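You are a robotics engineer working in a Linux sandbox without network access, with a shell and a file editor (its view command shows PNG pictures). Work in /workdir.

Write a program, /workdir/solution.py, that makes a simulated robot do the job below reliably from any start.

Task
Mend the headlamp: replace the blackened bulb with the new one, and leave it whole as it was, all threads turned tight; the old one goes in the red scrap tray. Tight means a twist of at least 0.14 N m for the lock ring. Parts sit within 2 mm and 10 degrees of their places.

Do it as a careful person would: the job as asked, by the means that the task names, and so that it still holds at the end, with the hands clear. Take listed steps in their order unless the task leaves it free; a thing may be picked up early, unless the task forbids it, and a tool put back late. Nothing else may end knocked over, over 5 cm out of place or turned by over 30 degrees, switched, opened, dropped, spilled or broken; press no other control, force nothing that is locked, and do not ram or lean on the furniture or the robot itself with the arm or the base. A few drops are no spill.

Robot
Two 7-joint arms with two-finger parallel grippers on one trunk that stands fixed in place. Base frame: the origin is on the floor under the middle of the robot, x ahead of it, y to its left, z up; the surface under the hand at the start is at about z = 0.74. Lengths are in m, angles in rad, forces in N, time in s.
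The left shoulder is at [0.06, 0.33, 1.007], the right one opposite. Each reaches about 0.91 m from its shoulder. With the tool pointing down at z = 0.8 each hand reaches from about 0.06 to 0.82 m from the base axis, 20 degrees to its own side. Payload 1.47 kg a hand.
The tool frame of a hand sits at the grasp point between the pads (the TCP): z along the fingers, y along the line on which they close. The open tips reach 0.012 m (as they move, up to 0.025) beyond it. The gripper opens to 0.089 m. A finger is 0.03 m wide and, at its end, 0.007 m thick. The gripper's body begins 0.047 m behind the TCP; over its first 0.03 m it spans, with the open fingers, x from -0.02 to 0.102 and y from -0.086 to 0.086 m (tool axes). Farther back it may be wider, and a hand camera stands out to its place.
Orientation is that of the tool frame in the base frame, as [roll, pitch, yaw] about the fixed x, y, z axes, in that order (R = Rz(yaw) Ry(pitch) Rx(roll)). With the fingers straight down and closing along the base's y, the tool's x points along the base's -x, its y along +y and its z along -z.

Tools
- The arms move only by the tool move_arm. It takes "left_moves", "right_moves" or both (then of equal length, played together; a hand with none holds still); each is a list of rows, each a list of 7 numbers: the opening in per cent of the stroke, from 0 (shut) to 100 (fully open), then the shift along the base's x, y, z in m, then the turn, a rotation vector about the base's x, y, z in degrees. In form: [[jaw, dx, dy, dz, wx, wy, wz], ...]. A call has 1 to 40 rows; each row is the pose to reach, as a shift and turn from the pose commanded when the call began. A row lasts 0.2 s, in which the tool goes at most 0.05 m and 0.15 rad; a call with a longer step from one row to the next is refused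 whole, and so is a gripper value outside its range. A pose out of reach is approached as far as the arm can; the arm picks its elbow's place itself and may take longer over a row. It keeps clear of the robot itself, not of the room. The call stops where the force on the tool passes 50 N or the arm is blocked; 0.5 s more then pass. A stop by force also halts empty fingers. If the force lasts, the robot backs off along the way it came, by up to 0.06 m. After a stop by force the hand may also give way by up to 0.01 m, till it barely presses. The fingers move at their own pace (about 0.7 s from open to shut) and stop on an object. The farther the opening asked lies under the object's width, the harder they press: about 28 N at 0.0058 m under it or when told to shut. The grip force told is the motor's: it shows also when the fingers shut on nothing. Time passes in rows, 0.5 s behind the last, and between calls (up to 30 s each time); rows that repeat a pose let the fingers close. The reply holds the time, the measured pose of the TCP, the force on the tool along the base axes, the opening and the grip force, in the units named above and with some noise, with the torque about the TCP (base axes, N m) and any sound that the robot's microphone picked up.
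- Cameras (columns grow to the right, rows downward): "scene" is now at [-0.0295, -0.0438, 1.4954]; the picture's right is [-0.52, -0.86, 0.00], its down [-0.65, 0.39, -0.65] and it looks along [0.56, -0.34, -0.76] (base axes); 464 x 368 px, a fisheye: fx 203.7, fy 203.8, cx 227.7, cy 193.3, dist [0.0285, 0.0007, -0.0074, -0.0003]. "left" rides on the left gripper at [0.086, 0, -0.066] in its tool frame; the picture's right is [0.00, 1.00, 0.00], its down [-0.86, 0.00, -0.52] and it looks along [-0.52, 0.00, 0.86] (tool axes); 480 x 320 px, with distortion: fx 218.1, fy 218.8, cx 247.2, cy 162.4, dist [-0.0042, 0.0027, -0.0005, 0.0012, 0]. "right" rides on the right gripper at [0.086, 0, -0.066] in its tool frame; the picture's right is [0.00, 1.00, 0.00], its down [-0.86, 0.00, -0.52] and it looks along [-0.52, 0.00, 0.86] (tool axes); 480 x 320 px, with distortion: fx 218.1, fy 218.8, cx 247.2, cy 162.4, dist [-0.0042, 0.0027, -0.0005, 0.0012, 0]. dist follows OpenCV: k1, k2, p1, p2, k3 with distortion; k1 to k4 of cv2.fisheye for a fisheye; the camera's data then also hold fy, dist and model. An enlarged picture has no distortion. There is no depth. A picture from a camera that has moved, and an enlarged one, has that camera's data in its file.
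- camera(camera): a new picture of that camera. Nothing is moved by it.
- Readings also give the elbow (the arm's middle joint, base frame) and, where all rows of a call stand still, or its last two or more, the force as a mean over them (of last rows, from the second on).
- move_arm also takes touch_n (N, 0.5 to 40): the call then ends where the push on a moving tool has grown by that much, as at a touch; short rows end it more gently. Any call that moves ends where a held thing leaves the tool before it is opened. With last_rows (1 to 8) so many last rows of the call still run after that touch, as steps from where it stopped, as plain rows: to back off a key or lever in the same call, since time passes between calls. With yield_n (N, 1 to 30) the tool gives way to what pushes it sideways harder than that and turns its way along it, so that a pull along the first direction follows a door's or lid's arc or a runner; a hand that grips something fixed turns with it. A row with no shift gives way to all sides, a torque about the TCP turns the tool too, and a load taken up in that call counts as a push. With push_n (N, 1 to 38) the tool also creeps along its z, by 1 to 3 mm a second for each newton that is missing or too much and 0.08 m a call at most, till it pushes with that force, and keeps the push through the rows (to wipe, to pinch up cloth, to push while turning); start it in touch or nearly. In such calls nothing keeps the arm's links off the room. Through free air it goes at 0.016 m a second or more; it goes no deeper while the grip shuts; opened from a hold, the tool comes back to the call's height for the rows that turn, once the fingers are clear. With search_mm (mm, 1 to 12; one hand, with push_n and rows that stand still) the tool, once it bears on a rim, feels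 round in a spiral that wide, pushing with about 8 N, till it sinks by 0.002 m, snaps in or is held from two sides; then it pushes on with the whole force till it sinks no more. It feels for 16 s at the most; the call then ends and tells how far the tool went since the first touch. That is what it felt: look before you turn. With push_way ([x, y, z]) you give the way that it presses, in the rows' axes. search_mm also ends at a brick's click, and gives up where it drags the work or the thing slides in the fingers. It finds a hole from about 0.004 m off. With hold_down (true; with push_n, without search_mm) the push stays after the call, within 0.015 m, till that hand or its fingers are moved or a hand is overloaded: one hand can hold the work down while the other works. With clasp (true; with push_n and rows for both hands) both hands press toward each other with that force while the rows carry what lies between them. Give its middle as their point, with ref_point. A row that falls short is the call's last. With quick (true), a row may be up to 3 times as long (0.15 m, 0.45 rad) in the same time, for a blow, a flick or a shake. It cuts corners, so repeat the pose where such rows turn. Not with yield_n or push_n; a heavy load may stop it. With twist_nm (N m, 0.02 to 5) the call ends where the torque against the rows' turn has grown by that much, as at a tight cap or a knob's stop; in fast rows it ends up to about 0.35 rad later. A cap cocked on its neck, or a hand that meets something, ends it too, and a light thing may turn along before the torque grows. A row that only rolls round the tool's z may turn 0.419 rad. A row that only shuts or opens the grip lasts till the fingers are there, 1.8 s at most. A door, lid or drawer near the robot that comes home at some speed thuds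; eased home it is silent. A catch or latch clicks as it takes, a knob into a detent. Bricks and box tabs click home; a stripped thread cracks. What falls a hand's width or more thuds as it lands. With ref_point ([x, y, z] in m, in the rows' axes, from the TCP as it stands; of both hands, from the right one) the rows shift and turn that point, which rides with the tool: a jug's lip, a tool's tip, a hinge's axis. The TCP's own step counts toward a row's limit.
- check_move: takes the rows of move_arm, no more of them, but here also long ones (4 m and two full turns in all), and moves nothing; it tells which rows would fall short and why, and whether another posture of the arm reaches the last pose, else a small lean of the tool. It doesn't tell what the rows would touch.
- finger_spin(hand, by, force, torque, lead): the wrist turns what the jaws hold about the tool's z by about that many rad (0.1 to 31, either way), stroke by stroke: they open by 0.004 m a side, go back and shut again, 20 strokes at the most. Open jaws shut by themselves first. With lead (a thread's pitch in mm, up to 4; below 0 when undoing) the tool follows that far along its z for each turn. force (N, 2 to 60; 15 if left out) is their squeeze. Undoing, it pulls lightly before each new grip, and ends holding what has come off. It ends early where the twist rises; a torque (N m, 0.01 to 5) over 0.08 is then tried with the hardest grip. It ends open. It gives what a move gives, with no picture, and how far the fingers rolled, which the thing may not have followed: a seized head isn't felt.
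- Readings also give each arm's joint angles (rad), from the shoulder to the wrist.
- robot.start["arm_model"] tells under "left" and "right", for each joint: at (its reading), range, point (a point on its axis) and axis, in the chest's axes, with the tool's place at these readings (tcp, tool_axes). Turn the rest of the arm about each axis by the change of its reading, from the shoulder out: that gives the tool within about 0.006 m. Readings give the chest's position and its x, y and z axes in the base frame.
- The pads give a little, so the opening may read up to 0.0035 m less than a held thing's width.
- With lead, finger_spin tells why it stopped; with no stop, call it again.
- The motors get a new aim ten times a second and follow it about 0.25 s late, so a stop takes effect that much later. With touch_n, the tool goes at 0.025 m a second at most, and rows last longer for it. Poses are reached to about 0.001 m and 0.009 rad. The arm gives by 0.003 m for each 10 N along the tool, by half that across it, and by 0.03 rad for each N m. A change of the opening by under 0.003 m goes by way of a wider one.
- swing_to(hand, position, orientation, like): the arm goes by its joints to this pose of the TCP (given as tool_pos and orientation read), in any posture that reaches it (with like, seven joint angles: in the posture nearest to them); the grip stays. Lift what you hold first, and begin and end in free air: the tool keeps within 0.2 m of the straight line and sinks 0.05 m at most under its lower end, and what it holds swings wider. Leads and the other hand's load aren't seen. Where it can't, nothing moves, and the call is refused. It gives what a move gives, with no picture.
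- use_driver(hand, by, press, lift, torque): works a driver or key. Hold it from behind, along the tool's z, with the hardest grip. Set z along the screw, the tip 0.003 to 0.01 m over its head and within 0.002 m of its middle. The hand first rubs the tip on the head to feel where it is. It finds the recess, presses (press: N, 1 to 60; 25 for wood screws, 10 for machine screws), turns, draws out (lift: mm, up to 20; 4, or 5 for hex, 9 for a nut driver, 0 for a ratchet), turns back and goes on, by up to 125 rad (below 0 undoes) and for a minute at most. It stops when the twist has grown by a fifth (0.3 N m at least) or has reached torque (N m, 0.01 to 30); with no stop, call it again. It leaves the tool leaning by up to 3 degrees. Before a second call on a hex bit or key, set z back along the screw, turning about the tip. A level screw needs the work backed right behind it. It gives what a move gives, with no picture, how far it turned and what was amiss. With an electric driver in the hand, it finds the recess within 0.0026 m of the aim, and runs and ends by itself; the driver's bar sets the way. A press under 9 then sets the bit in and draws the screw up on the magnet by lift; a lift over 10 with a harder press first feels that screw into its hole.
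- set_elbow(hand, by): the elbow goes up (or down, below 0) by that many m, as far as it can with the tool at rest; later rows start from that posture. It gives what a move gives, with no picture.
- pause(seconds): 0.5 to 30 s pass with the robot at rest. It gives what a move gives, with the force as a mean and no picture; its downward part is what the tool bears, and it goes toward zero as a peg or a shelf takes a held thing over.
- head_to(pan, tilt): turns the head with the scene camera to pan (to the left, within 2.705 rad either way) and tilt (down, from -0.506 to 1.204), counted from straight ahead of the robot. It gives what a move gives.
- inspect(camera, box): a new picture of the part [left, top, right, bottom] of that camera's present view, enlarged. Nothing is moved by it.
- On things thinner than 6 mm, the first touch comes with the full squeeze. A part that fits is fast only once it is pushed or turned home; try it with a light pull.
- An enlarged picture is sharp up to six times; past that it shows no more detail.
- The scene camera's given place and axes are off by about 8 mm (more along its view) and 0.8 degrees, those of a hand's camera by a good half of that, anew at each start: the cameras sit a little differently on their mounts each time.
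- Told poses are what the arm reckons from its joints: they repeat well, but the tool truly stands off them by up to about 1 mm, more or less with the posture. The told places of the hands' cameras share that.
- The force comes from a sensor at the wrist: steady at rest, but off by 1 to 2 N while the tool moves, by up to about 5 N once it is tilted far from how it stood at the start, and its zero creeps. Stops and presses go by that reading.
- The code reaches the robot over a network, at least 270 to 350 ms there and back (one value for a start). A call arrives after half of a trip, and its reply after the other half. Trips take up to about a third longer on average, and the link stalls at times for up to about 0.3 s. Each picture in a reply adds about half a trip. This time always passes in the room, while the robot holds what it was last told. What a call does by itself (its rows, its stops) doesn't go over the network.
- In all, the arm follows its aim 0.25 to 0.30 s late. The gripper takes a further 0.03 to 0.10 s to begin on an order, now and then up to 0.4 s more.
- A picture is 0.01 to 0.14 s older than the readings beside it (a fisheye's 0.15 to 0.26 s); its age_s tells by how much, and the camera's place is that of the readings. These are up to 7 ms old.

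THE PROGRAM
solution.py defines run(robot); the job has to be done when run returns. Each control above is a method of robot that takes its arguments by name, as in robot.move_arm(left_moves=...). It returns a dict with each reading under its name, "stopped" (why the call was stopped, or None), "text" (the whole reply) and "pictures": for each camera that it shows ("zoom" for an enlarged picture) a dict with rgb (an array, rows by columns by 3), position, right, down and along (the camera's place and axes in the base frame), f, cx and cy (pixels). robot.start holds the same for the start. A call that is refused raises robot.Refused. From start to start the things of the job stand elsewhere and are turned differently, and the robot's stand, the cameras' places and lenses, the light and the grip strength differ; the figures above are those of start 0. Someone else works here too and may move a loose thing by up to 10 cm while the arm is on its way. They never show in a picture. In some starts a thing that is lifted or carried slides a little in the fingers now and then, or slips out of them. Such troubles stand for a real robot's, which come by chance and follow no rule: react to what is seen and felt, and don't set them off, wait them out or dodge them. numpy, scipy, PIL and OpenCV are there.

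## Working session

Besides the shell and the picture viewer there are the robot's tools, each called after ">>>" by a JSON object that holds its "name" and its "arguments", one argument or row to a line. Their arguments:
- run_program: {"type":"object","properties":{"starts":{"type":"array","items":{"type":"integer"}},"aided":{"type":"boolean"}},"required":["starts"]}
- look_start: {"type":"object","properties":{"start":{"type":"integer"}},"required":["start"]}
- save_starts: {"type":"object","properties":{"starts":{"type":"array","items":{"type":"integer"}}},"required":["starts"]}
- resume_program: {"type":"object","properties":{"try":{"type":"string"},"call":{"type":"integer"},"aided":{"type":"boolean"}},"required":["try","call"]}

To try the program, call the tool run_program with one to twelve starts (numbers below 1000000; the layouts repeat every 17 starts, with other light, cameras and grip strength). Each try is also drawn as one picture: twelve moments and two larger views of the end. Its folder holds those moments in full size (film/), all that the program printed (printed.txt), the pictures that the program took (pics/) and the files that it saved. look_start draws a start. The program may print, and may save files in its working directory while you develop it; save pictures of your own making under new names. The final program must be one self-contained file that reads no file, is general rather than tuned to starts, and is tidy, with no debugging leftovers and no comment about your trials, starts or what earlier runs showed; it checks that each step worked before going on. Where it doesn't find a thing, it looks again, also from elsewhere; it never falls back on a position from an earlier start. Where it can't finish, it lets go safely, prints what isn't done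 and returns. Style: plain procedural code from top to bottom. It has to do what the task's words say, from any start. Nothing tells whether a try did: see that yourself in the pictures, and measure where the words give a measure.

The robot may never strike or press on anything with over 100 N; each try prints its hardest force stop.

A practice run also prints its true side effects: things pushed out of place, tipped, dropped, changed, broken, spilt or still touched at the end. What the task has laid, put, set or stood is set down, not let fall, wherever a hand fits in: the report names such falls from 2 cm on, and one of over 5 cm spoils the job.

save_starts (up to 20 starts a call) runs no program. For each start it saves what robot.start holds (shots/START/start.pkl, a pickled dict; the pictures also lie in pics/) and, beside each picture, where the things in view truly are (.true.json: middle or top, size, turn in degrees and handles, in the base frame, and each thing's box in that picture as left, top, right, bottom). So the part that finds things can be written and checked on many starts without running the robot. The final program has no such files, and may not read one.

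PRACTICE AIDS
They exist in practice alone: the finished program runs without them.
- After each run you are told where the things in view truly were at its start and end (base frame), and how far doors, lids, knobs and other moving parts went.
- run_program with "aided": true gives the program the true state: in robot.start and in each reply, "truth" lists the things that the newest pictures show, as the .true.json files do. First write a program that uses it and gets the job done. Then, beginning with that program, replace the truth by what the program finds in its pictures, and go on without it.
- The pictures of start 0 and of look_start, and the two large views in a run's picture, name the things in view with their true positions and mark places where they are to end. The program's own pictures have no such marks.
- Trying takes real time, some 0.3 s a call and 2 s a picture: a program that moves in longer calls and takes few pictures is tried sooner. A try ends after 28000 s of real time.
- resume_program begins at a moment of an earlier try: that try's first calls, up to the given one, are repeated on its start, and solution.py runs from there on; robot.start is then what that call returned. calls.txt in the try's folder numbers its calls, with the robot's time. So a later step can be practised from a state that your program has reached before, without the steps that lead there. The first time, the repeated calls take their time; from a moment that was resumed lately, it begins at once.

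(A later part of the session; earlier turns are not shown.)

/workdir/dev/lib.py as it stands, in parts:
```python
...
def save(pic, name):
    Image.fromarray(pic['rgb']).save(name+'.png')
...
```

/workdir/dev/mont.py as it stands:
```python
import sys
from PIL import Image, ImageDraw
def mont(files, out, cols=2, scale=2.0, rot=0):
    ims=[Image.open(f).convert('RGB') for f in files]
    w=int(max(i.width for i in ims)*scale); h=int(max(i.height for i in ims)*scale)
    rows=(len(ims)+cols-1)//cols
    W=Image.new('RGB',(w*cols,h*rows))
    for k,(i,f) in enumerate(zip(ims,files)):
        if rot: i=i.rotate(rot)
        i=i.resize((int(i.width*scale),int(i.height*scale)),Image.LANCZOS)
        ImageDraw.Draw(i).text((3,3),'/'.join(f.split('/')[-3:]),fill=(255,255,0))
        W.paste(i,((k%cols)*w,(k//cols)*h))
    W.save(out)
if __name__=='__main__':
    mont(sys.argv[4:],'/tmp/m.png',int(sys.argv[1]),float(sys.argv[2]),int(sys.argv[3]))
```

>>> {"name": "run_program", "arguments": {
  "starts": [3,5,8,12],
  "aided": true
}}

```text
start 3: the program ran to its end; ended at 107 s after 65 calls; force stops 0; side effects: none; picture: runs/009_start3/film.png
truly, at the start (base frame, m): new bulb middle [0.707, 0.18, 0.775], turned 56.0 degrees; rubber boot middle [0.66, 0.05, 0.859], turned -90.0 degrees; scrap top [0.66, -0.22, 0.744], turned -90.0 degrees; yellow marked input gear middle [0.34, 0.19, 0.748], turned -102.0 degrees; red scrap tray middle [0.66, -0.22, 0.755], turned -90.0 degrees; bulb block middle [0.7, 0.3, 0.765], turned -90.0 degrees
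truly, at the end (base frame, m): new bulb middle [0.707, 0.18, 0.775], turned 56.0 degrees; rubber boot middle [0.66, 0.05, 0.859], turned -90.0 degrees; scrap top [0.66, -0.22, 0.744], turned -90.0 degrees; yellow marked input gear middle [0.34, 0.19, 0.748], turned -102.0 degrees; red scrap tray middle [0.66, -0.22, 0.755], turned -90.0 degrees; bulb block middle [0.7, 0.3, 0.765], turned -90.0 degrees
_z': [0.74, 0.811]}, {'name': 'rubber boot', 'centre': [0.66, 0.05, 0.859], 'size': [0.064, 0.064, 0.052], 'yaw': -90.0, 'tilt': 0, 'foot_top_z': [0.833, 0.885]}, {'name': 'scrap', 'top': [0.66, -0.22, 0.744], 'size': [0.134, 0.104], 'yaw': -90.0}, {'name': 'yellow marked input gear', 'centre': [0.34, 0.19, 0.748], 'size': [0.041, 0.041, 0.017], 'yaw': -102.0, 'tilt': 0, 'foot_top_z': [0.74, 0.757]}, {'name': 'red scrap tray', 'centre': [0.66, -0.22, 0.755], 'size': [0.14, 0.11, 0.03], 'yaw': -90.0, 'tilt': 0, 'foot_top_z': [0.74, 0.77]}, {'name': 'bulb block', 'centre': [0.7, 0.3, 0.765], 'size': [0.13, 0.06, 0.05], 'yaw': -90.0, 'tilt': 0, 'foot_top_z': [0.74, 0.79]}], 'pictures': {}}
{'stopped': None, 'text': 'every row is in reach', 'every row is in reach': '', 'truth': [{'name': 'new bulb', 'centre': [0.707, 0.18, 0.775], 'size': [0.04, 0.035, 0.071], 'yaw': 56.0, 'tilt': 0, 'foot_top_z': [0.74, 0.811]}, {'name': 'rubber boot', 'centre': [0.66, 0.05, 0.859], 'size': [0.064, 0.064, 0.052], 'yaw': -90.0, 'tilt': 0, 'foot_top_z': [0.833, 0.885]}, {'name': 'scrap', 'top': [0.66, -0.22, 0.744], 'size': [0.134, 0.104], 'yaw': -90.0}, {'name': 'yellow marked input gear', 'centre': [0.34, 0.19, 0.748], 'size': [0.041, 0.041, 0.017], 'yaw': -102.0, 'tilt': 0, 'foot_top_z': [0.74, 0.757]}, {'name': 'red scrap tray', 'centre': [0.66, -0.22, 0.755], 'size': [0.14, 0.11, 0.03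], 'yaw': -90.0, 'tilt': 0, 'foot_top_z': [0.74, 0.77]}, {'name': 'bulb block', 'centre': [0.7, 0.3, 0.765], 'size': [0.13, 0.06, 0.05], 'yaw': -90.0, 'tilt': 0, 'foot_top_z': [0.74, 0.79]}], 'pictures': {}}
{'stopped': None, 'text': 'every row is in reach', 'every row is in reach': '', 'truth': [{'name': 'new bulb', 'centre': [0.707, 0.18, 0.775], 'size': [0.04, 0.035, 0.071], 'yaw': 56.0, 'tilt': 0, 'foot_top_z': [0.74, 0.811]}, {'name': 'rubber boot', 'centre': [0.66, 0.05, 0.859], 'size': [0.064, 0.064, 0.052], 'yaw': -90.0, 'tilt': 0, 'foot_top_z': [0.833, 0.885]}, {'name': 'scrap', 'top': [0.66, -0.22, 0.744], 'size': [0.134, 0.104], 'yaw': -90.0}, {'name': 'yellow marked input gear', 'centre': [0.34, 0.19, 0.748], 'size': [0.041, 0.041, 0.017], 'yaw': -102.0, 'tilt': 0, 'foot_top_z': [0.74, 0.757]}, {'name': 'red scrap tray', 'centre': [0.66, -0.22, 0.755], 'size': [0.14, 0.11, 0.03], 'yaw': -90.0, 'tilt': 0, 'foot_top_z': [0.74, 0.77]}, {'name': 'bulb block', 'centre': [0.7, 0.3, 0.765], 'size': [0.13, 0.06, 0.05], 'yaw': -90.0, 'tilt': 0, 'foot_top_z': [0.74, 0.79]}], 'pictures': {}}

start 5: the program ran to its end; ended at 108 s after 65 calls; force stops 0; side effects: none; picture: runs/009_start5/film.png
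truly, at the start (base frame, m): new bulb middle [0.704, 0.083, 0.775], turned 157.0 degrees; rubber boot middle [0.66, -0.05, 0.859], turned -90.0 degrees; scrap top [0.66, -0.32, 0.744], turned -90.0 degrees; yellow marked input gear middle [0.34, 0.09, 0.748], turned -102.0 degrees; bulb block middle [0.7, 0.2, 0.765], turned -90.0 degrees
truly, at the end (base frame, m): new bulb middle [0.704, 0.083, 0.775], turned 157.0 degrees; rubber boot middle [0.66, -0.05, 0.859], turned -90.0 degrees; scrap top [0.66, -0.32, 0.744], turned -90.0 degrees; yellow marked input gear middle [0.34, 0.09, 0.748], turned -102.0 degrees; red scrap tray middle [0.66, -0.32, 0.755], turned -90.0 degrees; bulb block middle [0.7, 0.2, 0.765], turned -90.0 degrees
, 'truth': [{'name': 'new bulb', 'centre': [0.704, 0.083, 0.775], 'size': [0.04, 0.035, 0.071], 'yaw': 157.0, 'tilt': 0, 'foot_top_z': [0.74, 0.811]}, {'name': 'rubber boot', 'centre': [0.66, -0.05, 0.859], 'size': [0.064, 0.064, 0.052], 'yaw': -90.0, 'tilt': 0, 'foot_top_z': [0.833, 0.885]}, {'name': 'scrap', 'top': [0.66, -0.32, 0.744], 'size': [0.134, 0.104], 'yaw': -90.0}, {'name': 'yellow marked input gear', 'centre': [0.34, 0.09, 0.748], 'size': [0.041, 0.041, 0.017], 'yaw': -102.0, 'tilt': 0, 'foot_top_z': [0.74, 0.757]}, {'name': 'bulb block', 'centre': [0.7, 0.2, 0.765], 'size': [0.13, 0.06, 0.05], 'yaw': -90.0, 'tilt': 0, 'foot_top_z': [0.74, 0.79]}], 'pictures': {}}
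{'stopped': None, 'text': 'left hand would fall short: row 1 (row 1: joint 7 at its end (1 is at the shoulder); short by 0.001 m and 0.14 rad; another posture of the arm reaches the last pose)', 'left hand would fall short': 'row 1 (row 1: joint 7 at its end (1 is at the shoulder); short by 0.001 m and 0.14 rad; another posture of the arm reaches the last pose)', 'truth': [{'name': 'new bulb', 'centre': [0.704, 0.083, 0.775], 'size': [0.04, 0.035, 0.071], 'yaw': 157.0, 'tilt': 0, 'foot_top_z': [0.74, 0.811]}, {'name': 'rubber boot', 'centre': [0.66, -0.05, 0.859], 'size': [0.064, 0.064, 0.052], 'yaw': -90.0, 'tilt': 0, 'foot_top_z': [0.833, 0.885]}, {'name': 'scrap', 'top': [0.66, -0.32, 0.744], 'size': [0.134, 0.104], 'yaw': -90.0}, {'name': 'yellow marked input gear', 'centre': [0.34, 0.09, 0.748], 'size': [0.041, 0.041, 0.017], 'yaw': -102.0, 'tilt': 0, 'foot_top_z': [0.74, 0.757]}, {'name': 'bulb block', 'centre': [0.7, 0.2, 0.765], 'size': [0.13, 0.06, 0.05], 'yaw': -90.0, 'tilt': 0, 'foot_top_z': [0.74, 0.79]}], 'pictures': {}}
{'stopped': None, 'text': 'every row is in reach', 'every row is in reach': '', 'truth': [{'name': 'new bulb', 'centre': [0.704, 0.083, 0.775], 'size': [0.04, 0.035, 0.071], 'yaw': 157.0, 'tilt': 0, 'foot_top_z': [0.74, 0.811]}, {'name': 'rubber boot', 'centre': [0.66, -0.05, 0.859], 'size': [0.064, 0.064, 0.052], 'yaw': -90.0, 'tilt': 0, 'foot_top_z': [0.833, 0.885]}, {'name': 'scrap', 'top': [0.66, -0.32, 0.744], 'size': [0.134, 0.104], 'yaw': -90.0}, {'name': 'yellow marked input gear', 'centre': [0.34, 0.09, 0.748], 'size': [0.041, 0.041, 0.017], 'yaw': -102.0, 'tilt': 0, 'foot_top_z': [0.74, 0.757]}, {'name': 'bulb block', 'centre': [0.7, 0.2, 0.765], 'size': [0.13, 0.06, 0.05], 'yaw': -90.0, 'tilt': 0, 'foot_top_z': [0.74, 0.79]}], 'pictures':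 {}}

start 8: the program ran to its end; ended at 107 s after 65 calls; force stops 0; side effects: none; picture: runs/009_start8/film.png
truly, at the start (base frame, m): new bulb middle [0.675, 0.17, 0.775], turned 71.0 degrees; rubber boot middle [0.66, 0.05, 0.859], turned -90.0 degrees; scrap top [0.66, -0.22, 0.744], turned -90.0 degrees; yellow marked input gear middle [0.34, 0.19, 0.748], turned -102.0 degrees; bulb block middle [0.7, 0.3, 0.765], turned -90.0 degrees
truly, at the end (base frame, m): new bulb middle [0.675, 0.17, 0.775], turned 71.0 degrees; rubber boot middle [0.66, 0.05, 0.859], turned -90.0 degrees; scrap top [0.66, -0.22, 0.744], turned -90.0 degrees; yellow marked input gear middle [0.34, 0.19, 0.748], turned -102.0 degrees; red scrap tray middle [0.66, -0.22, 0.755], turned -90.0 degrees; bulb block middle [0.7, 0.3, 0.765], turned -90.0 degrees
 'left hand would fall short: row 2 (row 2: the arm is stretched; short by 0.201 m and 0.0 rad; no clear posture reaches the last pose from here)', 'left hand would fall short': 'row 2 (row 2: the arm is stretched; short by 0.201 m and 0.0 rad; no clear posture reaches the last pose from here)', 'truth': [{'name': 'new bulb', 'centre': [0.675, 0.17, 0.775], 'size': [0.04, 0.035, 0.071], 'yaw': 71.0, 'tilt': 0, 'foot_top_z': [0.74, 0.811]}, {'name': 'rubber boot', 'centre': [0.66, 0.05, 0.859], 'size': [0.064, 0.064, 0.052], 'yaw': -90.0, 'tilt': 0, 'foot_top_z': [0.833, 0.885]}, {'name': 'scrap', 'top': [0.66, -0.22, 0.744], 'size': [0.134, 0.104], 'yaw': -90.0}, {'name': 'yellow marked input gear', 'centre': [0.34, 0.19, 0.748], 'size': [0.041, 0.041, 0.017], 'yaw': -102.0, 'tilt': 0, 'foot_top_z': [0.74, 0.757]}, {'name': 'bulb block', 'centre': [0.7, 0.3, 0.765], 'size': [0.13, 0.06, 0.05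], 'yaw': -90.0, 'tilt': 0, 'foot_top_z': [0.74, 0.79]}], 'pictures': {}}
{'stopped': None, 'text': 'every row is in reach', 'every row is in reach': '', 'truth': [{'name': 'new bulb', 'centre': [0.675, 0.17, 0.775], 'size': [0.04, 0.035, 0.071], 'yaw': 71.0, 'tilt': 0, 'foot_top_z': [0.74, 0.811]}, {'name': 'rubber boot', 'centre': [0.66, 0.05, 0.859], 'size': [0.064, 0.064, 0.052], 'yaw': -90.0, 'tilt': 0, 'foot_top_z': [0.833, 0.885]}, {'name': 'scrap', 'top': [0.66, -0.22, 0.744], 'size': [0.134, 0.104], 'yaw': -90.0}, {'name': 'yellow marked input gear', 'centre': [0.34, 0.19, 0.748], 'size': [0.041, 0.041, 0.017], 'yaw': -102.0, 'tilt': 0, 'foot_top_z': [0.74, 0.757]}, {'name': 'bulb block', 'centre': [0.7, 0.3, 0.765], 'size': [0.13, 0.06, 0.05], 'yaw': -90.0, 'tilt': 0, 'foot_top_z': [0.74, 0.79]}], 'pictures': {}}
{'stopped': None, 'text': 'every row is in reach', 'every row is in reach': '', 'truth': [{'name': 'new bulb', 'centre': [0.675, 0.17, 0.775], 'size': [0.04, 0.035, 0.071], 'yaw': 71.0, 'tilt': 0, 'foot_top_z': [0.74, 0.811]}, {'name': 'rubber boot', 'centre': [0.66, 0.05, 0.859], 'size': [0.064, 0.064, 0.052], 'yaw': -90.0, 'tilt': 0, 'foot_top_z': [0.833, 0.885]}, {'name': 'scrap', 'top': [0.66, -0.22, 0.744], 'size': [0.134, 0.104], 'yaw': -90.0}, {'name': 'yellow marked input gear', 'centre': [0.34, 0.19, 0.748], 'size': [0.041, 0.041, 0.017], 'yaw': -102.0, 'tilt': 0, 'foot_top_z': [0.74, 0.757]}, {'name': 'bulb block', 'centre': [0.7, 0.3, 0.765], 'size': [0.13, 0.06, 0.05], 'yaw': -90.0, 'tilt': 0, 'foot_top_z': [0.74, 0.79]}], 'pictures': {}}

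start 12: the program ran to its end; ended at 109 s after 65 calls; force stops 0; side effects: none; picture: runs/009_start12/film.png
truly, at the start (base frame, m): new bulb middle [0.695, 0.17, 0.775], turned 13.0 degrees; rubber boot middle [0.66, 0.05, 0.859], turned -90.0 degrees; scrap top [0.66, -0.22, 0.744], turned -90.0 degrees; yellow marked input gear middle [0.34, 0.19, 0.748], turned -102.0 degrees; red scrap tray middle [0.66, -0.22, 0.755], turned -90.0 degrees
truly, at the end (base frame, m): new bulb middle [0.695, 0.17, 0.775], turned 13.0 degrees; rubber boot middle [0.66, 0.05, 0.859], turned -90.0 degrees; scrap top [0.66, -0.22, 0.744], turned -90.0 degrees; yellow marked input gear middle [0.34, 0.19, 0.748], turned -102.0 degrees; red scrap tray middle [0.66, -0.22, 0.755], turned -90.0 degrees; bulb block middle [0.7, 0.3, 0.765], turned -90.0 degrees
l short: row 2 (row 2: the arm is stretched; short by 0.192 m and 0.0 rad; no clear posture reaches the last pose from here)', 'left hand would fall short': 'row 2 (row 2: the arm is stretched; short by 0.192 m and 0.0 rad; no clear posture reaches the last pose from here)', 'truth': [{'name': 'new bulb', 'centre': [0.695, 0.17, 0.775], 'size': [0.04, 0.035, 0.071], 'yaw': 13.0, 'tilt': 0, 'foot_top_z': [0.74, 0.811]}, {'name': 'rubber boot', 'centre': [0.66, 0.05, 0.859], 'size': [0.064, 0.064, 0.052], 'yaw': -90.0, 'tilt': 0, 'foot_top_z': [0.833, 0.885]}, {'name': 'scrap', 'top': [0.66, -0.22, 0.744], 'size': [0.134, 0.104], 'yaw': -90.0}, {'name': 'yellow marked input gear', 'centre': [0.34, 0.19, 0.748], 'size': [0.041, 0.041, 0.017], 'yaw': -102.0, 'tilt': 0, 'foot_top_z': [0.74, 0.757]}, {'name': 'red scrap tray', 'centre': [0.66, -0.22, 0.755], 'size': [0.14, 0.11, 0.03], 'yaw':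 -90.0, 'tilt': 0, 'foot_top_z': [0.74, 0.77]}], 'pictures': {}}
{'stopped': None, 'text': 'every row is in reach', 'every row is in reach': '', 'truth': [{'name': 'new bulb', 'centre': [0.695, 0.17, 0.775], 'size': [0.04, 0.035, 0.071], 'yaw': 13.0, 'tilt': 0, 'foot_top_z': [0.74, 0.811]}, {'name': 'rubber boot', 'centre': [0.66, 0.05, 0.859], 'size': [0.064, 0.064, 0.052], 'yaw': -90.0, 'tilt': 0, 'foot_top_z': [0.833, 0.885]}, {'name': 'scrap', 'top': [0.66, -0.22, 0.744], 'size': [0.134, 0.104], 'yaw': -90.0}, {'name': 'yellow marked input gear', 'centre': [0.34, 0.19, 0.748], 'size': [0.041, 0.041, 0.017], 'yaw': -102.0, 'tilt': 0, 'foot_top_z': [0.74, 0.757]}, {'name': 'red scrap tray', 'centre': [0.66, -0.22, 0.755], 'size': [0.14, 0.11, 0.03], 'yaw': -90.0, 'tilt': 0, 'foot_top_z': [0.74, 0.77]}], 'pictures': {}}
{'stopped': None, 'text': 'every row is in reach', 'every row is in reach': '', 'truth': [{'name': 'new bulb', 'centre': [0.695, 0.17, 0.775], 'size': [0.04, 0.035, 0.071], 'yaw': 13.0, 'tilt': 0, 'foot_top_z': [0.74, 0.811]}, {'name': 'rubber boot', 'centre': [0.66, 0.05, 0.859], 'size': [0.064, 0.064, 0.052], 'yaw': -90.0, 'tilt': 0, 'foot_top_z': [0.833, 0.885]}, {'name': 'scrap', 'top': [0.66, -0.22, 0.744], 'size': [0.134, 0.104], 'yaw': -90.0}, {'name': 'yellow marked input gear', 'centre': [0.34, 0.19, 0.748], 'size': [0.041, 0.041, 0.017], 'yaw': -102.0, 'tilt': 0, 'foot_top_z': [0.74, 0.757]}, {'name': 'red scrap tray', 'centre': [0.66, -0.22, 0.755], 'size': [0.14, 0.11, 0.03], 'yaw': -90.0, 'tilt': 0, 'foot_top_z': [0.74, 0.77]}], 'pictures': {}}
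```

```bash
cd /workdir; ls runs/009_start3; python3 -c "
import pickle
from PIL import Image
D=pickle.load(open('runs/009_start3/data.pkl','rb'))
for i,d in enumerate(D[:15]):
    Image.fromarray(d['pic']['rgb']).save(f'/tmp/f{i:02d}.png'); print(d['w'],d['pic']['f'],d['pic']['cx'],d['pic']['cy'],d['p'],d['o'],d['pic']['position'],d['pic']['along'])
"; python3 dev/mont.py 3 1.2 0 /tmp/f0[0-5].png
```

```text
calls.txt
data.pkl
film
film.png
pics
printed.txt
solution.py
0.0887 433.9 494.1 5.3 [0.42, 0.3498, 0.8701] [3.141, 0.0, -3.141] [0.3338 0.3499 0.9357] [ 5.171e-01  6.000e-04 -8.559e-01]
0.0887 436.5 14.9 4.7 [0.42, 0.3498, 0.8701] [3.141, 0.0, -3.141] [0.3338 0.3499 0.9357] [ 5.171e-01  6.000e-04 -8.559e-01]
0.0449 435.1 255.0 4.9 [0.42, 0.3498, 0.8702] [3.141, 0.0, -3.141] [0.3338 0.3499 0.9357] [ 5.171e-01  6.000e-04 -8.559e-01]
0.018 435.1 255.0 4.9 [0.42, 0.3498, 0.8702] [3.141, 0.0, -3.14] [0.3338 0.3499 0.9357] [ 5.171e-01  6.000e-04 -8.559e-01]
0.0 435.1 255.0 4.9 [0.42, 0.3498, 0.8702] [3.141, 0.0, -3.141] [0.3338 0.3499 0.9357] [ 5.171e-01  6.000e-04 -8.559e-01]
0.0887 387.2 226.6 217.3 [0.42, 0.3498, 0.8702] [3.141, 0.0, -3.141] [0.3338 0.3499 0.9357] [ 5.171e-01  6.000e-04 -8.559e-01]
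0.0887 387.2 226.6 217.3 [0.42, 0.35, 0.87] [-3.141, 0.0, -1.573] [0.4199 0.2639 0.9354] [ 0.0027  0.5173 -0.8558]
0.0887 387.2 226.6 217.3 [0.4202, 0.35, 0.8701] [-3.142, -0.002, 0.002] [0.5068 0.3505 0.9356] [-5.158e-01  1.000e-04 -8.567e-01]
0.0887 387.2 226.6 217.3 [0.4202, 0.3501, 0.8702] [3.14, -0.001, 1.571] [0.4204 0.4367 0.9356] [ 0.0015 -0.5159 -0.8567]
0.0887 387.2 226.6 217.3 [0.4197, 0.3501, 0.8002] [3.14, -0.001, 1.571] [0.4199 0.437  0.8657] [ 0.0015 -0.5159 -0.8567]
0.0887 387.2 226.6 217.3 [0.4197, 0.3499, 0.8001] [3.139, 0.0, 0.0] [0.5065 0.3504 0.8655] [-5.165e-01 -6.000e-04 -8.562e-01]
0.0887 387.2 226.6 217.3 [0.4196, 0.3498, 0.8001] [3.14, -0.002, -1.569] [0.42   0.2637 0.8653] [-0.0012  0.5164 -0.8564]
0.0887 387.2 226.6 217.3 [0.4196, 0.3498, 0.7996] [-3.14, 0.002, -3.142] [0.3335 0.3504 0.8649] [ 0.5184 -0.0009 -0.8552]
0.0887 387.2 226.6 217.3 [0.4622, 0.35, 0.8302] [-3.142, -0.433, -3.14] [0.4118 0.35   0.9255] [ 0.1116  0.0011 -0.9938]
0.0887 387.2 226.6 217.3 [0.3862, 0.3498, 0.8341] [3.136, 0.346, 3.14] [0.2829 0.3503 0.8662] [ 0.7769  0.0019 -0.6296]
```

View /tmp/m.png

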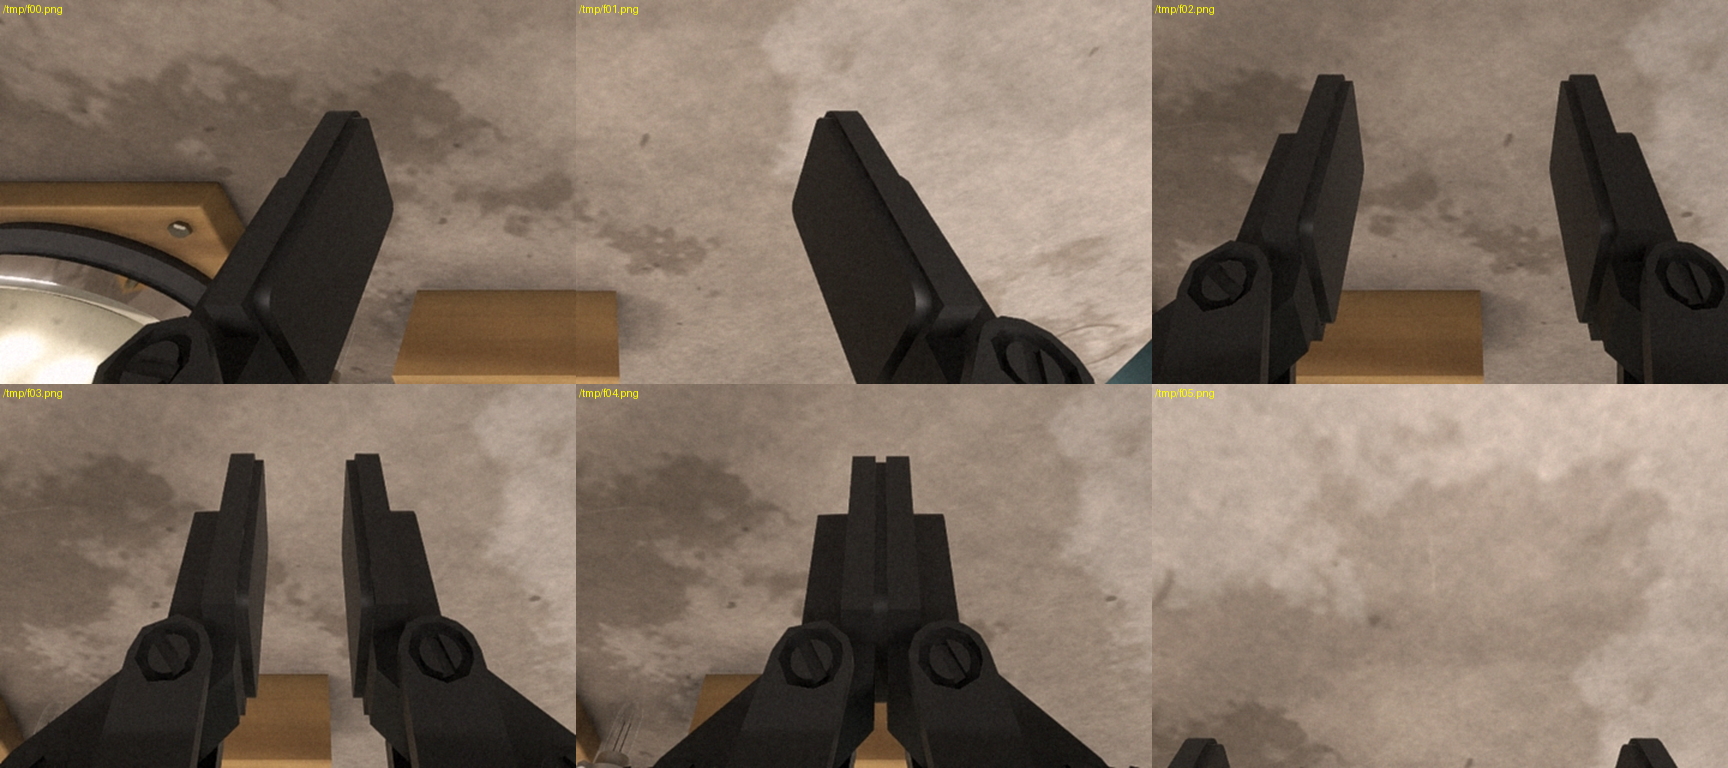

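```bash
cd /workdir; cat > dev/calib_tex.py <<'EOF'
import pickle,sys,numpy as np,cv2
from scipy.spatial.transform import Rotation as Rot
from scipy.optimize import least_squares
np.set_printoptions(precision=3,suppress=True,linewidth=200)
def camof(pic,x):
    A=np.c_[pic['right'],pic['down'],pic['along']]
    u,_,vt=np.linalg.svd(A); A=u@vt
    return pic['position']+A@x[:3], A@Rot.from_rotvec(x[3:6]).as_matrix()
def proj(pic,x,P):
    c,A=camof(pic,x); d=(P-c)@A
    return np.c_[pic['cx']+pic['f']*d[:,0]/d[:,2],pic['cy']+pic['f']*d[:,1]/d[:,2]]
def back(pic,x,uv,z):
    c,A=camof(pic,x); d=np.c_[(uv[:,0]-pic['cx'])/pic['f'],(uv[:,1]-pic['cy'])/pic['f'],np.ones(len(uv))]@A.T
    return c+d*((z-c[2])/d[:,2])[:,None]
S=0.0005
def ortho(pic,x,z,c0,n=400):
    g=(np.arange(n)-n/2)*S
    X,Y=np.meshgrid(g+c0[0],g+c0[1]); P=np.c_[X.ravel(),Y.ravel(),np.full(n*n,z)]
    uv=proj(pic,x,P).astype(np.float32).reshape(n,n,2)
    im=np.log(pic['rgb'].astype(np.float32).mean(2)+5)
    ok=cv2.erode((im>np.median(im)-0.6).astype(np.uint8),np.ones((9,9)))
    o=cv2.remap(im,uv,None,cv2.INTER_LINEAR,borderMode=cv2.BORDER_REPLICATE); m=cv2.remap(ok,uv,None,cv2.INTER_NEAREST)
    o=cv2.GaussianBlur(o,(0,0),0.8)-cv2.GaussianBlur(o,(0,0),5)
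    return o,cv2.erode(m,np.ones((11,11)),borderValue=0),P.reshape(n,n,3)
def calib(V,freez=True):
    x=np.zeros(6); z=0.74
    c0=np.array(V[0]['p'])
    for it,W in enumerate((36,8,4)):
        O=[ortho(v['pic'],x,z,c0) for v in V]; M=[]
        for i in range(len(V)):
            for j in range(i):
                for a in range(60,341,28):
                    for b in range(60,341,28):
                        h=20
                        if not O[i][1][a-h:a+h,b-h:b+h].all() or not O[j][1][a-h:a+h,b-h:b+h].all(): continue
                        r=cv2.matchTemplate(O[j][0][a-h-W:a+h+W,b-h-W:b+h+W],O[i][0][a-h:a+h,b-h:b+h],cv2.TM_CCOEFF_NORMED)
                        _,s,_,(u,v)=cv2.minMaxLoc(r)
                        if s<0.6 or min(u,v)==0 or max(u,v)==2*W: continue
                        du=0.5*(r[v,u-1]-r[v,u+1])/(r[v,u-1]-2*s+r[v,u+1]); dv=0.5*(r[v-1,u]-r[v+1,u])/(r[v-1,u]-2*s+r[v+1,u])
                        P=O[i][2][a,b]; Q=P+np.array([u+du-W,v+dv-W,0])*S
                        M.append((i,j,*proj(V[i]['pic'],x,P[None])[0],*proj(V[j]['pic'],x,Q[None])[0]))
        M=np.array(M)
        def res(y):
            A=np.zeros((len(M),3));B=A.copy(); zz=y[6] if freez else 0.74
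            for k,v in enumerate(V):
                m=M[:,0]==k; A[m]=back(v['pic'],y,M[m,2:4],zz)
                m=M[:,1]==k; B[m]=back(v['pic'],y,M[m,4:6],zz)
            return np.r_[(A-B)[:,:2].ravel()*1000,y[:3]*30,y[3:6]*20,(y[6]-0.74)*30]
        s=least_squares(res,np.r_[x,z],loss='soft_l1',f_scale=0.2,x_scale=0.001)
        x=s.x[:6]; z=s.x[6] if freez else 0.74
    return x,z,len(M),np.median(abs(s.fun[:-7]))
if __name__=='__main__':
    out={}
    for s in (3,5,8,12):
        D=pickle.load(open(f'runs/009_start{s}/data.pkl','rb'))
        for h in ('left','right'):
            V=[d for d in D if d['hand']==h and d['tag']=='t']
            for name,VV,fz in (('all',V,True),('all',V,False),('spin8',V[:8],False),('spin4',V[:4],False),('0,2,5,7',[V[i] for i in (0,2,5,7)],False)):
                x,z,n,e=calib(VV,fz)
                print(s,h,name,fz,x[:3]*1000,np.degrees(x[3:]),round(z,5),n,round(e,3))
                if name=='spin8': out[s,h]=x
    pickle.dump(out,open('dev/cal009.pkl','wb'))
EOF
time python3 dev/calib_tex.py
```

```text
3 left all True [0.368 1.101 0.207] [0.071 0.073 0.109] 0.73912 2966 0.106
3 left all False [ 0.388  1.683 -0.476] [0.1   0.066 0.12 ] 0.74 2974 0.125
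3 left spin8 False [-5.186  1.721 -0.47 ] [ 0.076  1.995 -3.069] 0.74 1708 0.102
3 left spin4 False [0.008 1.078 2.429] [ 0.047  0.201 -0.117] 0.74 564 0.084
3 left 0,2,5,7 False [ 0.889  1.265 -0.452] [-0.012 -0.094  0.378] 0.74 355 0.081
3 right all True [-1.249 -2.245 -2.059] [-0.089  0.166  0.376] 0.74057 3631 0.204
3 right all False [-0.89  -2.626 -1.703] [-0.115  0.046  0.584] 0.74 3644 0.205
3 right spin8 False [-19.534  -0.842  -0.701] [-0.123  6.26  -9.577] 0.74 1955 0.163
3 right spin4 False [ 1.961 -2.712 -0.043] [-0.106 -0.913  2.169] 0.74 648 0.082
3 right 0,2,5,7 False [-64.433  21.519  12.192] [  0.102  23.649 -38.691] 0.74 365 0.062
5 left all True [ 1.212  1.226 -7.887] [-0.253  0.447 -0.154] 0.73928 3535 0.125
5 left all False [ 1.174  1.671 -8.366] [-0.228  0.459 -0.177] 0.74 3513 0.129
5 left spin8 False [-0.825  1.696 -8.297] [-0.207  1.129 -1.253] 0.74 2089 0.109
5 left spin4 False [-26.971   7.412 -29.172] [ -0.271   9.105 -14.494] 0.74 687 0.089
5 left 0,2,5,7 False [-21.953   4.512  -6.906] [ -0.049   8.274 -13.212] 0.74 442 0.089
5 right all True [-1.223  3.442 -4.488] [-0.172 -0.233  0.193] 0.73892 3378 0.2
5 right all False [-0.753  4.221 -5.122] [-0.095 -0.4    0.495] 0.74 3370 0.231
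5 right spin8 False [ 1.506  4.185 -5.149] [-0.096 -1.161  1.734] 0.74 1924 0.194
5 right spin4 False [ 7.927 -4.156 54.098] [-0.154 -4.336  6.857] 0.74 405 0.087
5 right 0,2,5,7 False [22.624  6.686 -3.563] [-0.079 -8.593 14.325] 0.74 413 0.164
8 left all True [ 3.074 -0.797  0.   ] [-0.397 -0.265 -0.178] 0.73893 3389 0.131
8 left all False [ 3.871 -0.118 -0.792] [-0.368 -0.535  0.281] 0.74 3351 0.17
8 left spin8 False [ 2.555 -0.214 -0.805] [-0.378 -0.098 -0.456] 0.74 1950 0.125
8 left spin4 False [ -5.189   9.806 -80.175] [-0.387  2.055 -3.958] 0.74 726 0.129
8 left 0,2,5,7 False [-1.459 -0.4   -0.794] [-0.423  1.29  -2.662] 0.74 416 0.097
8 right all True [ 0.443 -4.63  -2.602] [ 0.216 -0.261  0.31 ] 0.73944 2851 0.158
8 right all False [ 0.625 -4.215 -2.863] [ 0.253 -0.32   0.401] 0.74 2842 0.174
8 right spin8 False [ 5.945 -3.88  -2.487] [ 0.314 -2.043  3.314] 0.74 1608 0.12
8 right spin4 False [ 0.634 -8.556 40.559] [ 0.355 -0.346  0.514] 0.74 555 0.151
8 right 0,2,5,7 False [-0.017 -4.053 -2.279] [ 0.317 -0.111 -0.109] 0.74 338 0.077
12 left all True [ 4.044 -2.899 -4.996] [-0.38   0.122 -0.803] 0.73819 3713 0.137
12 left all False [ 3.814 -1.878 -6.422] [-0.37   0.196 -0.92 ] 0.74 3697 0.153
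12 left spin8 False [12.212 -1.182 -5.945] [-0.33  -2.561  3.609] 0.74 2048 0.113
12 left spin4 False [ 10.795  -0.794 -13.135] [-0.388 -1.953  2.461] 0.74 717 0.089
12 left 0,2,5,7 False [ 5.343 -1.473 -6.472] [-0.261 -0.303 -0.186] 0.74 459 0.105
12 right all True [  1.947  -3.869 -10.418] [-0.687  0.023 -0.226] 0.74012 3751 0.152
12 right all False [  1.944  -3.938 -10.32 ] [-0.687  0.024 -0.229] 0.74 3751 0.155
12 right spin8 False [13.308 -3.176 -9.871] [-0.676 -3.557  5.674] 0.74 2084 0.206
12 right spin4 False [  -1.974    6.922 -112.268] [-0.672  1.073 -2.021] 0.74 726 0.24
12 right 0,2,5,7 False [ 3.84  -4.199 -9.56 ] [-0.78  -0.548  0.902] 0.74 452 0.221
real	1m36.413s
user	2m0.417s
sys	0m1.901s
```

```bash
cd /workdir; cat > dev/calib_fing.py <<'EOF'
import pickle,sys,os,numpy as np,cv2
sys.path.insert(0,'dev')
from calib_tex import *
from scipy.ndimage import map_coordinates
D={s:pickle.load(open(f'runs/009_start{s}/data.pkl','rb')) for s in (3,5,8,12)}
keys=[(s,h) for s in D for h in ('left','right')]
if not os.path.exists('dev/cal009all.pkl'):
    pickle.dump({k:calib([d for d in D[k[0]] if d['hand']==k[1] and d['tag']=='t'])[:2] for k in keys},open('dev/cal009all.pkl','wb'))
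T=pickle.load(open('dev/cal009all.pkl','rb'))
# told camera in tool frame, averaged
for h in ('left','right'):
    ps=[];Rs=[]
    for s in D:
        for d in D[s]:
            if d['hand']!=h: continue
            R=Rot.from_euler('xyz',d['o']).as_matrix(); c,A=camof(d['pic'],np.zeros(6))
            ps.append(R.T@(c-d['p'])); Rs.append(Rot.from_matrix(R.T@A).as_rotvec())
    print(h,np.mean(ps,0)*1000,np.std(ps,0)*1000,np.degrees(np.mean(Rs,0)),np.degrees(np.std(Rs,0)))
    for s in D:
        q=[Rot.from_euler('xyz',d['o']).as_matrix().T@(d['pic']['position']-d['p'])*1000 for d in D[s] if d['hand']==h]
        print('   ',s,np.array(q)[[0,5,6,7,8,13,14]].round(1).tolist())
EOF
python3 dev/calib_fing.py
```

```text
left [ 86.469  -0.099 -65.2  ] [0.435 0.405 0.292] [-24.408 -24.406  87.619] [0.064 0.049 0.049]
    3 [[86.2, 0.2, -65.6], [86.2, 0.2, -65.5], [86.1, -0.1, -65.4], [86.7, -0.3, -65.3], [86.7, 0.3, -65.3], [85.7, 0.1, -65.4], [86.3, 0.7, -65.2]]
    5 [[86.8, -0.4, -64.9], [86.8, -0.4, -65.0], [86.7, 0.3, -65.0], [85.9, 0.5, -65.3], [86.1, -0.5, -65.0], [86.9, -0.3, -65.0], [87.5, -0.3, -65.3]]
    8 [[86.3, -0.5, -65.5], [86.3, -0.6, -65.5], [86.7, -0.4, -65.4], [86.7, 0.3, -65.4], [86.2, 0.6, -65.5], [85.8, -0.3, -65.7], [86.0, -0.3, -65.3]]
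    12 [[86.8, -0.4, -64.7], [86.8, -0.4, -64.7], [86.9, 0.4, -64.7], [85.8, 0.5, -64.8], [85.8, -0.5, -64.9], [86.4, -0.3, -64.8], [86.9, -0.2, -65.2]]
right [ 86.318  -0.027 -66.323] [0.472 0.54  0.149] [-24.389 -24.422  87.631] [0.054 0.044 0.048]
    3 [[87.0, 0.4, -66.5], [87.0, 0.4, -66.5], [86.7, -0.6, -66.4], [85.9, -0.3, -66.5], [86.3, 0.5, -66.3], [87.0, 0.6, -66.2], [86.7, 0.2, -66.4]]
    5 [[86.0, -0.4, -66.4], [86.0, -0.5, -66.4], [85.9, 0.4, -66.3], [86.9, 0.4, -66.3], [86.8, -0.5, -66.3], [86.1, -0.8, -66.4], [86.0, -0.2, -66.3]]
    8 [[86.0, 0.6, -66.4], [86.0, 0.6, -66.4], [87.0, 0.4, -66.6], [86.9, -0.6, -66.4], [86.0, -0.5, -66.2], [86.2, 0.3, -66.2], [86.0, 0.7, -66.2]]
    12 [[85.7, -0.7, -66.4], [85.7, -0.8, -66.4], [85.9, 0.5, -66.3], [87.1, 0.5, -66.3], [86.6, -0.5, -66.4], [85.8, -0.2, -66.6], [85.7, -0.6, -66.0]]
```

```bash
cd /workdir; cat > /tmp/t.py <<'EOF'
exec(open('dev/calib_fing.py').read().split('# told camera')[0])
for s,h in keys:
    V=[d for d in D[s] if d['hand']==h]
    Rs=[Rot.from_euler('xyz',d['o']).as_matrix() for d in V]
    A=np.vstack([np.c_[R,np.eye(3)] for R in Rs]); b=np.concatenate([d['pic']['position']-d['p'] for d in V])
    x=np.linalg.lstsq(A,b,rcond=None)[0]
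    w=np.array([(Rot.from_matrix(R.T@camof(d['pic'],np.zeros(6))[1])*Rot.from_rotvec(np.radians([-24.4,-24.4,87.62])).inv()).as_rotvec() for R,d in zip(Rs,V)])
    y=np.linalg.lstsq(np.vstack([np.c_[np.eye(3),R.T] for R in Rs]),w.ravel(),rcond=None)[0]
    print(s,h,x*1000,np.std(A@x-b)*1000,'| rot',np.degrees(y),np.degrees(np.std(w,0)), np.degrees(np.std(np.vstack([np.c_[np.eye(3),R.T] for R in Rs])@y-w.ravel())))
EOF
python3 /tmp/t.py
```

```text
3 left [ 86.447   0.015 -66.081   0.286   0.288  -0.68 ] 0.13577175297793104 | rot [ 0.024 -0.002 -0.135  0.029 -0.017 -0.152] [0.043 0.031 0.03 ] 0.02778476454535714
3 right [ 86.438   0.049 -66.009  -0.515   0.27    0.322] 0.1533494565001927 | rot [ 0.024  0.007 -0.158  0.006 -0.025 -0.199] [0.046 0.035 0.027] 0.03015744551535871
5 left [ 86.404  -0.014 -65.782  -0.546  -0.297  -0.689] 0.16254654310081648 | rot [-0.001  0.008  0.03  -0.006 -0.013 -0.02 ] [0.032 0.026 0.027] 0.027442103208168946
5 right [ 86.439   0.027 -66.222   0.363  -0.526   0.087] 0.12473528062416665 | rot [ 0.031 -0.002 -0.072  0.001  0.032 -0.147] [0.033 0.039 0.017] 0.02352390955812392
8 left [ 86.522  -0.091 -65.836   0.415  -0.353  -0.395] 0.1407636026481955 | rot [ 0.02   0.001 -0.064  0.014  0.017 -0.036] [0.034 0.026 0.035] 0.02943131831729461
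8 right [ 86.424  -0.008 -66.017   0.371   0.562   0.327] 0.11249150549951994 | rot [ 0.024 -0.001 -0.007  0.012 -0.008  0.027] [0.02  0.041 0.022] 0.028244666191310747
12 left [ 86.359   0.099 -65.512  -0.501  -0.501  -0.669] 0.12924284341254466 | rot [ 0.011 -0.005 -0.007  0.092 -0.065  0.028] [0.072 0.078 0.049] 0.03446619972804235
12 right [ 86.35   -0.061 -66.143   0.625  -0.555   0.169] 0.13744776681288168 | rot [ 0.025 -0.009  0.022  0.06  -0.039  0.034] [0.051 0.056 0.023] 0.02709454492983198
```

```bash
cd /workdir; cat > dev/eng.py <<'EOF'
import numpy as np, cv2
from scipy.spatial.transform import Rotation as Rot
from scipy.ndimage import map_coordinates
from scipy.optimize import least_squares
np.set_printoptions(precision=3,suppress=True,linewidth=200)
MOUNT_P=np.array([0.08643,0,-0.066]); MOUNT_R=Rot.from_rotvec(np.radians([-24.4,-24.4,87.62])).as_matrix()
def axes(pic):
    u,_,vt=np.linalg.svd(np.c_[pic['right'],pic['down'],pic['along']]); return u@vt
def view(pic,x=np.zeros(6),tool=False):
    A=MOUNT_R if tool else axes(pic); c=MOUNT_P if tool else pic['position']
    g=cv2.GaussianBlur(np.sqrt(pic['rgb'].astype(np.float32))*16,(0,0),1.0)
    return dict(c=c+A@x[:3],A=A@Rot.from_rotvec(x[3:6]).as_matrix(),f=pic['f'],o=np.array([pic['cx'],pic['cy']]),g=g,rgb=pic['rgb'])
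def proj(v,P):
    d=(P-v['c'])@v['A']; return v['o']+v['f']*d[...,:2]/d[...,2:]
def hits(v,P,T,reach):
    uv=proj(v,P); t=proj(v,P+1e-4*T)-uv; t/=np.linalg.norm(t,axis=1,keepdims=True)+1e-12
    n=t[:,::-1]*[1,-1]; s=np.arange(-reach-1,reach+1.01,0.5)
    prof=0
    for k in (-1.5,0,1.5):
        q=(uv[:,None]+s[None,:,None]*n[:,None]+k*t[:,None]).astype(np.float32)
        prof=prof+cv2.remap(v['g'],q,None,cv2.INTER_LINEAR,borderMode=cv2.BORDER_REPLICATE)/3
    g=np.linalg.norm(prof[:,2:]-prof[:,:-2],axis=2); s=s[1:-1]
    pk=(g[:,1:-1]>=g[:,:-2])&(g[:,1:-1]>=g[:,2:])
    sc=np.where(pk,np.sqrt(g[:,1:-1])*np.exp(-0.5*(s[1:-1]/reach)**2),0)
    k=sc.argmax(1)+1; i=np.arange(len(P))
    a,b,c=g[i,k-1],g[i,k],g[i,k+1]
    d=s[k]+0.25*(a-c)/np.minimum(a-2*b+c,-1e-6)
    H,W=v['g'].shape[:2]
    ok=(sc.max(1)>0)&(b>2.0)&(uv>3).all(1)&(uv<[W-4,H-4]).all(1)
    return uv+d[:,None]*n,n,ok,b
def line(a,b,n=12):
    a=np.array(a,float);b=np.array(b,float); return a+np.linspace(0,1,n)[:,None]*(b-a),np.tile((b-a)/np.linalg.norm(b-a),(n,1))
def cat(L): return np.vstack([l[0] for l in L]),np.vstack([l[1] for l in L])
def draw(v,P,name,scale=2):
    im=cv2.resize(v['rgb'],None,fx=scale,fy=scale,interpolation=cv2.INTER_CUBIC)
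    for u in proj(v,P): cv2.circle(im,tuple(np.round(((u+0.5)*scale-0.5)*16).astype(int).tolist()),14,(0,255,0),-1,cv2.LINE_AA,4)
    cv2.imwrite(name,im[...,::-1])
EOF
cat > dev/calib_fing2.py <<'EOF'
exec(open('dev/calib_fing.py').read().split('# told camera')[0])
from eng import *
names='a1 a2 t1 t2 a3 dz1 dz2 z0 z1 z2 z3'.split()
m0=np.array([14,15,7,13,12,1,18,12,22,25,25.])/1000
def model(m,w,k):
    a1,a2,t1,t2,a3,dz1,dz2=m[:7]; zt=m[7+k]; h=w/2; L=[]
    for s in (1,-1):
        if k<2: L+=[line([-0.009,s*h,zt-dz1],[0.009,s*h,zt-dz1]),line([-a1,s*h,zt-0.006],[-a1,s*h,zt-0.032])]
        L+=[line([a2,s*(h+t1),zt-0.003],[a2,s*(h+t1),zt-0.012]),line([a2-0.0005,s*(h+0.003),zt-0.0005],[a2-0.0005,s*(h+0.006),zt-0.0005],6)]
        L+=[line([a3,s*(h+t2),zt-0.022],[a3,s*(h+t2),zt-0.034])]
        if k>0: L+=[line([a3,s*(h+0.0095),zt-dz2],[a3,s*(h+0.0115),zt-dz2],4)]
    return cat(L)
V={k:[d for d in D[k[0]] if d['hand']==k[1] and d['tag']=='f'] for k in keys}
K=[0,0,1,2,3]; Wd=[0.0888,0.0888,None,None,0]
X=np.array([T[k][0] for k in keys]); m=m0.copy()
for it,reach in enumerate((14,10,6,4,3)):
    Hs=[]
    for a,k in enumerate(keys):
        for j,d in enumerate(V[k]):
            w=Wd[j] if Wd[j] is not None else d['w']
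            v=view(d['pic'],X[a],True); Hs.append((a,j,w,d,*hits(v,*model(m,w,K[j]),reach)))
    def res(y):
        mm=y[:len(m)]; XX=y[len(m):].reshape(-1,6); out=[]
        for a,j,w,d,q,n,ok,b in Hs:
            v=dict(c=MOUNT_P+MOUNT_R@XX[a,:3],A=MOUNT_R@Rot.from_rotvec(XX[a,3:]).as_matrix(),f=d['pic']['f'],o=np.array([d['pic']['cx'],d['pic']['cy']]))
            out.append(((proj(v,model(mm,w,K[j])[0])-q)*n).sum(1)[ok&(b>6)])
        out.append(((XX-np.array([T[k][0] for k in keys]))*[1000,1000,1000,200,200,200]).ravel()*0.5)
        out.append((mm-m0)*100)
        return np.concatenate(out)
    s=least_squares(res,np.r_[m,X.ravel()],loss='soft_l1',f_scale=0.5,x_scale=0.001,max_nfev=15)
    m=s.x[:len(m)]; X=s.x[len(m):].reshape(-1,6)
    print(reach,dict(zip(names,(m*1000).round(2).tolist())),np.median(abs(s.fun)))
for a,k in enumerate(keys): print(k,X[a,:3]*1000,np.degrees(X[a,3:]),'| tex',T[k][0][:3]*1000,np.degrees(T[k][0][3:]))
for j,d in enumerate(V[keys[0]]): draw(view(d['pic'],X[0],True),model(m,Wd[j] if Wd[j] is not None else d['w'],K[j])[0],f'/tmp/f{j}.png')
pickle.dump((m,X),open('dev/fing.pkl','wb'))
EOF
time python3 dev/calib_fing2.py; python3 dev/mont.py 2 0.8 0 /tmp/f[0124].png
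```

```text
14 {'a1': 15.26, 'a2': 15.67, 't1': 6.47, 't2': 13.32, 'a3': 8.27, 'dz1': -0.77, 'dz2': 10.52, 'z0': 8.68, 'z1': 19.61, 'z2': 21.23, 'z3': 20.36} 0.3515400703369149
10 {'a1': 15.74, 'a2': 15.25, 't1': 6.4, 't2': 13.28, 'a3': 7.89, 'dz1': -0.88, 'dz2': 10.37, 'z0': 7.9, 'z1': 18.78, 'z2': 20.29, 'z3': 19.43} 0.3618142199975519
6 {'a1': 15.8, 'a2': 15.19, 't1': 6.39, 't2': 13.25, 'a3': 7.88, 'dz1': -0.91, 'dz2': 10.42, 'z0': 7.81, 'z1': 18.67, 'z2': 20.19, 'z3': 19.33} 0.3678012203548985
4 {'a1': 15.8, 'a2': 15.19, 't1': 6.39, 't2': 13.25, 'a3': 7.88, 'dz1': -0.91, 'dz2': 10.42, 'z0': 7.82, 'z1': 18.68, 'z2': 20.2, 'z3': 19.34} 0.36219097570636694
3 {'a1': 15.77, 'a2': 15.22, 't1': 6.39, 't2': 13.27, 'a3': 7.88, 'dz1': -0.91, 'dz2': 10.39, 'z0': 7.86, 'z1': 18.73, 'z2': 20.25, 'z3': 19.39} 0.3628990283087531
(3, 'left') [0.049 1.02  0.144] [-1.343  0.166 -0.061] | tex [0.368 1.101 0.207] [0.071 0.073 0.109]
(3, 'right') [-1.787 -2.524 -2.39 ] [-1.638  0.274  0.05 ] | tex [-1.249 -2.245 -2.059] [-0.089  0.166  0.376]
(5, 'left') [ 1.45   1.029 -8.015] [-1.564  0.353 -0.068] | tex [ 1.212  1.226 -7.887] [-0.253  0.447 -0.154]
(5, 'right') [-1.759  3.397 -3.835] [-1.594 -0.096 -0.3  ] | tex [-1.223  3.442 -4.488] [-0.172 -0.233  0.193]
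(8, 'left') [ 2.219 -0.808 -0.193] [-1.822 -0.004 -0.562] | tex [ 3.074 -0.797  0.   ] [-0.397 -0.265 -0.178]
(8, 'right') [-0.476 -4.303 -2.013] [-1.212  0.048 -0.27 ] | tex [ 0.443 -4.63  -2.602] [ 0.216 -0.261  0.31 ]
(12, 'left') [ 4.284 -2.966 -5.059] [-1.866  0.083 -0.667] | tex [ 4.044 -2.899 -4.996] [-0.38   0.122 -0.803]
(12, 'right') [  1.862  -3.94  -10.36 ] [-2.138  0.053 -0.328] | tex [  1.947  -3.869 -10.418] [-0.687  0.023 -0.226]
real	0m11.935s
user	0m14.734s
sys	0m0.090s
```

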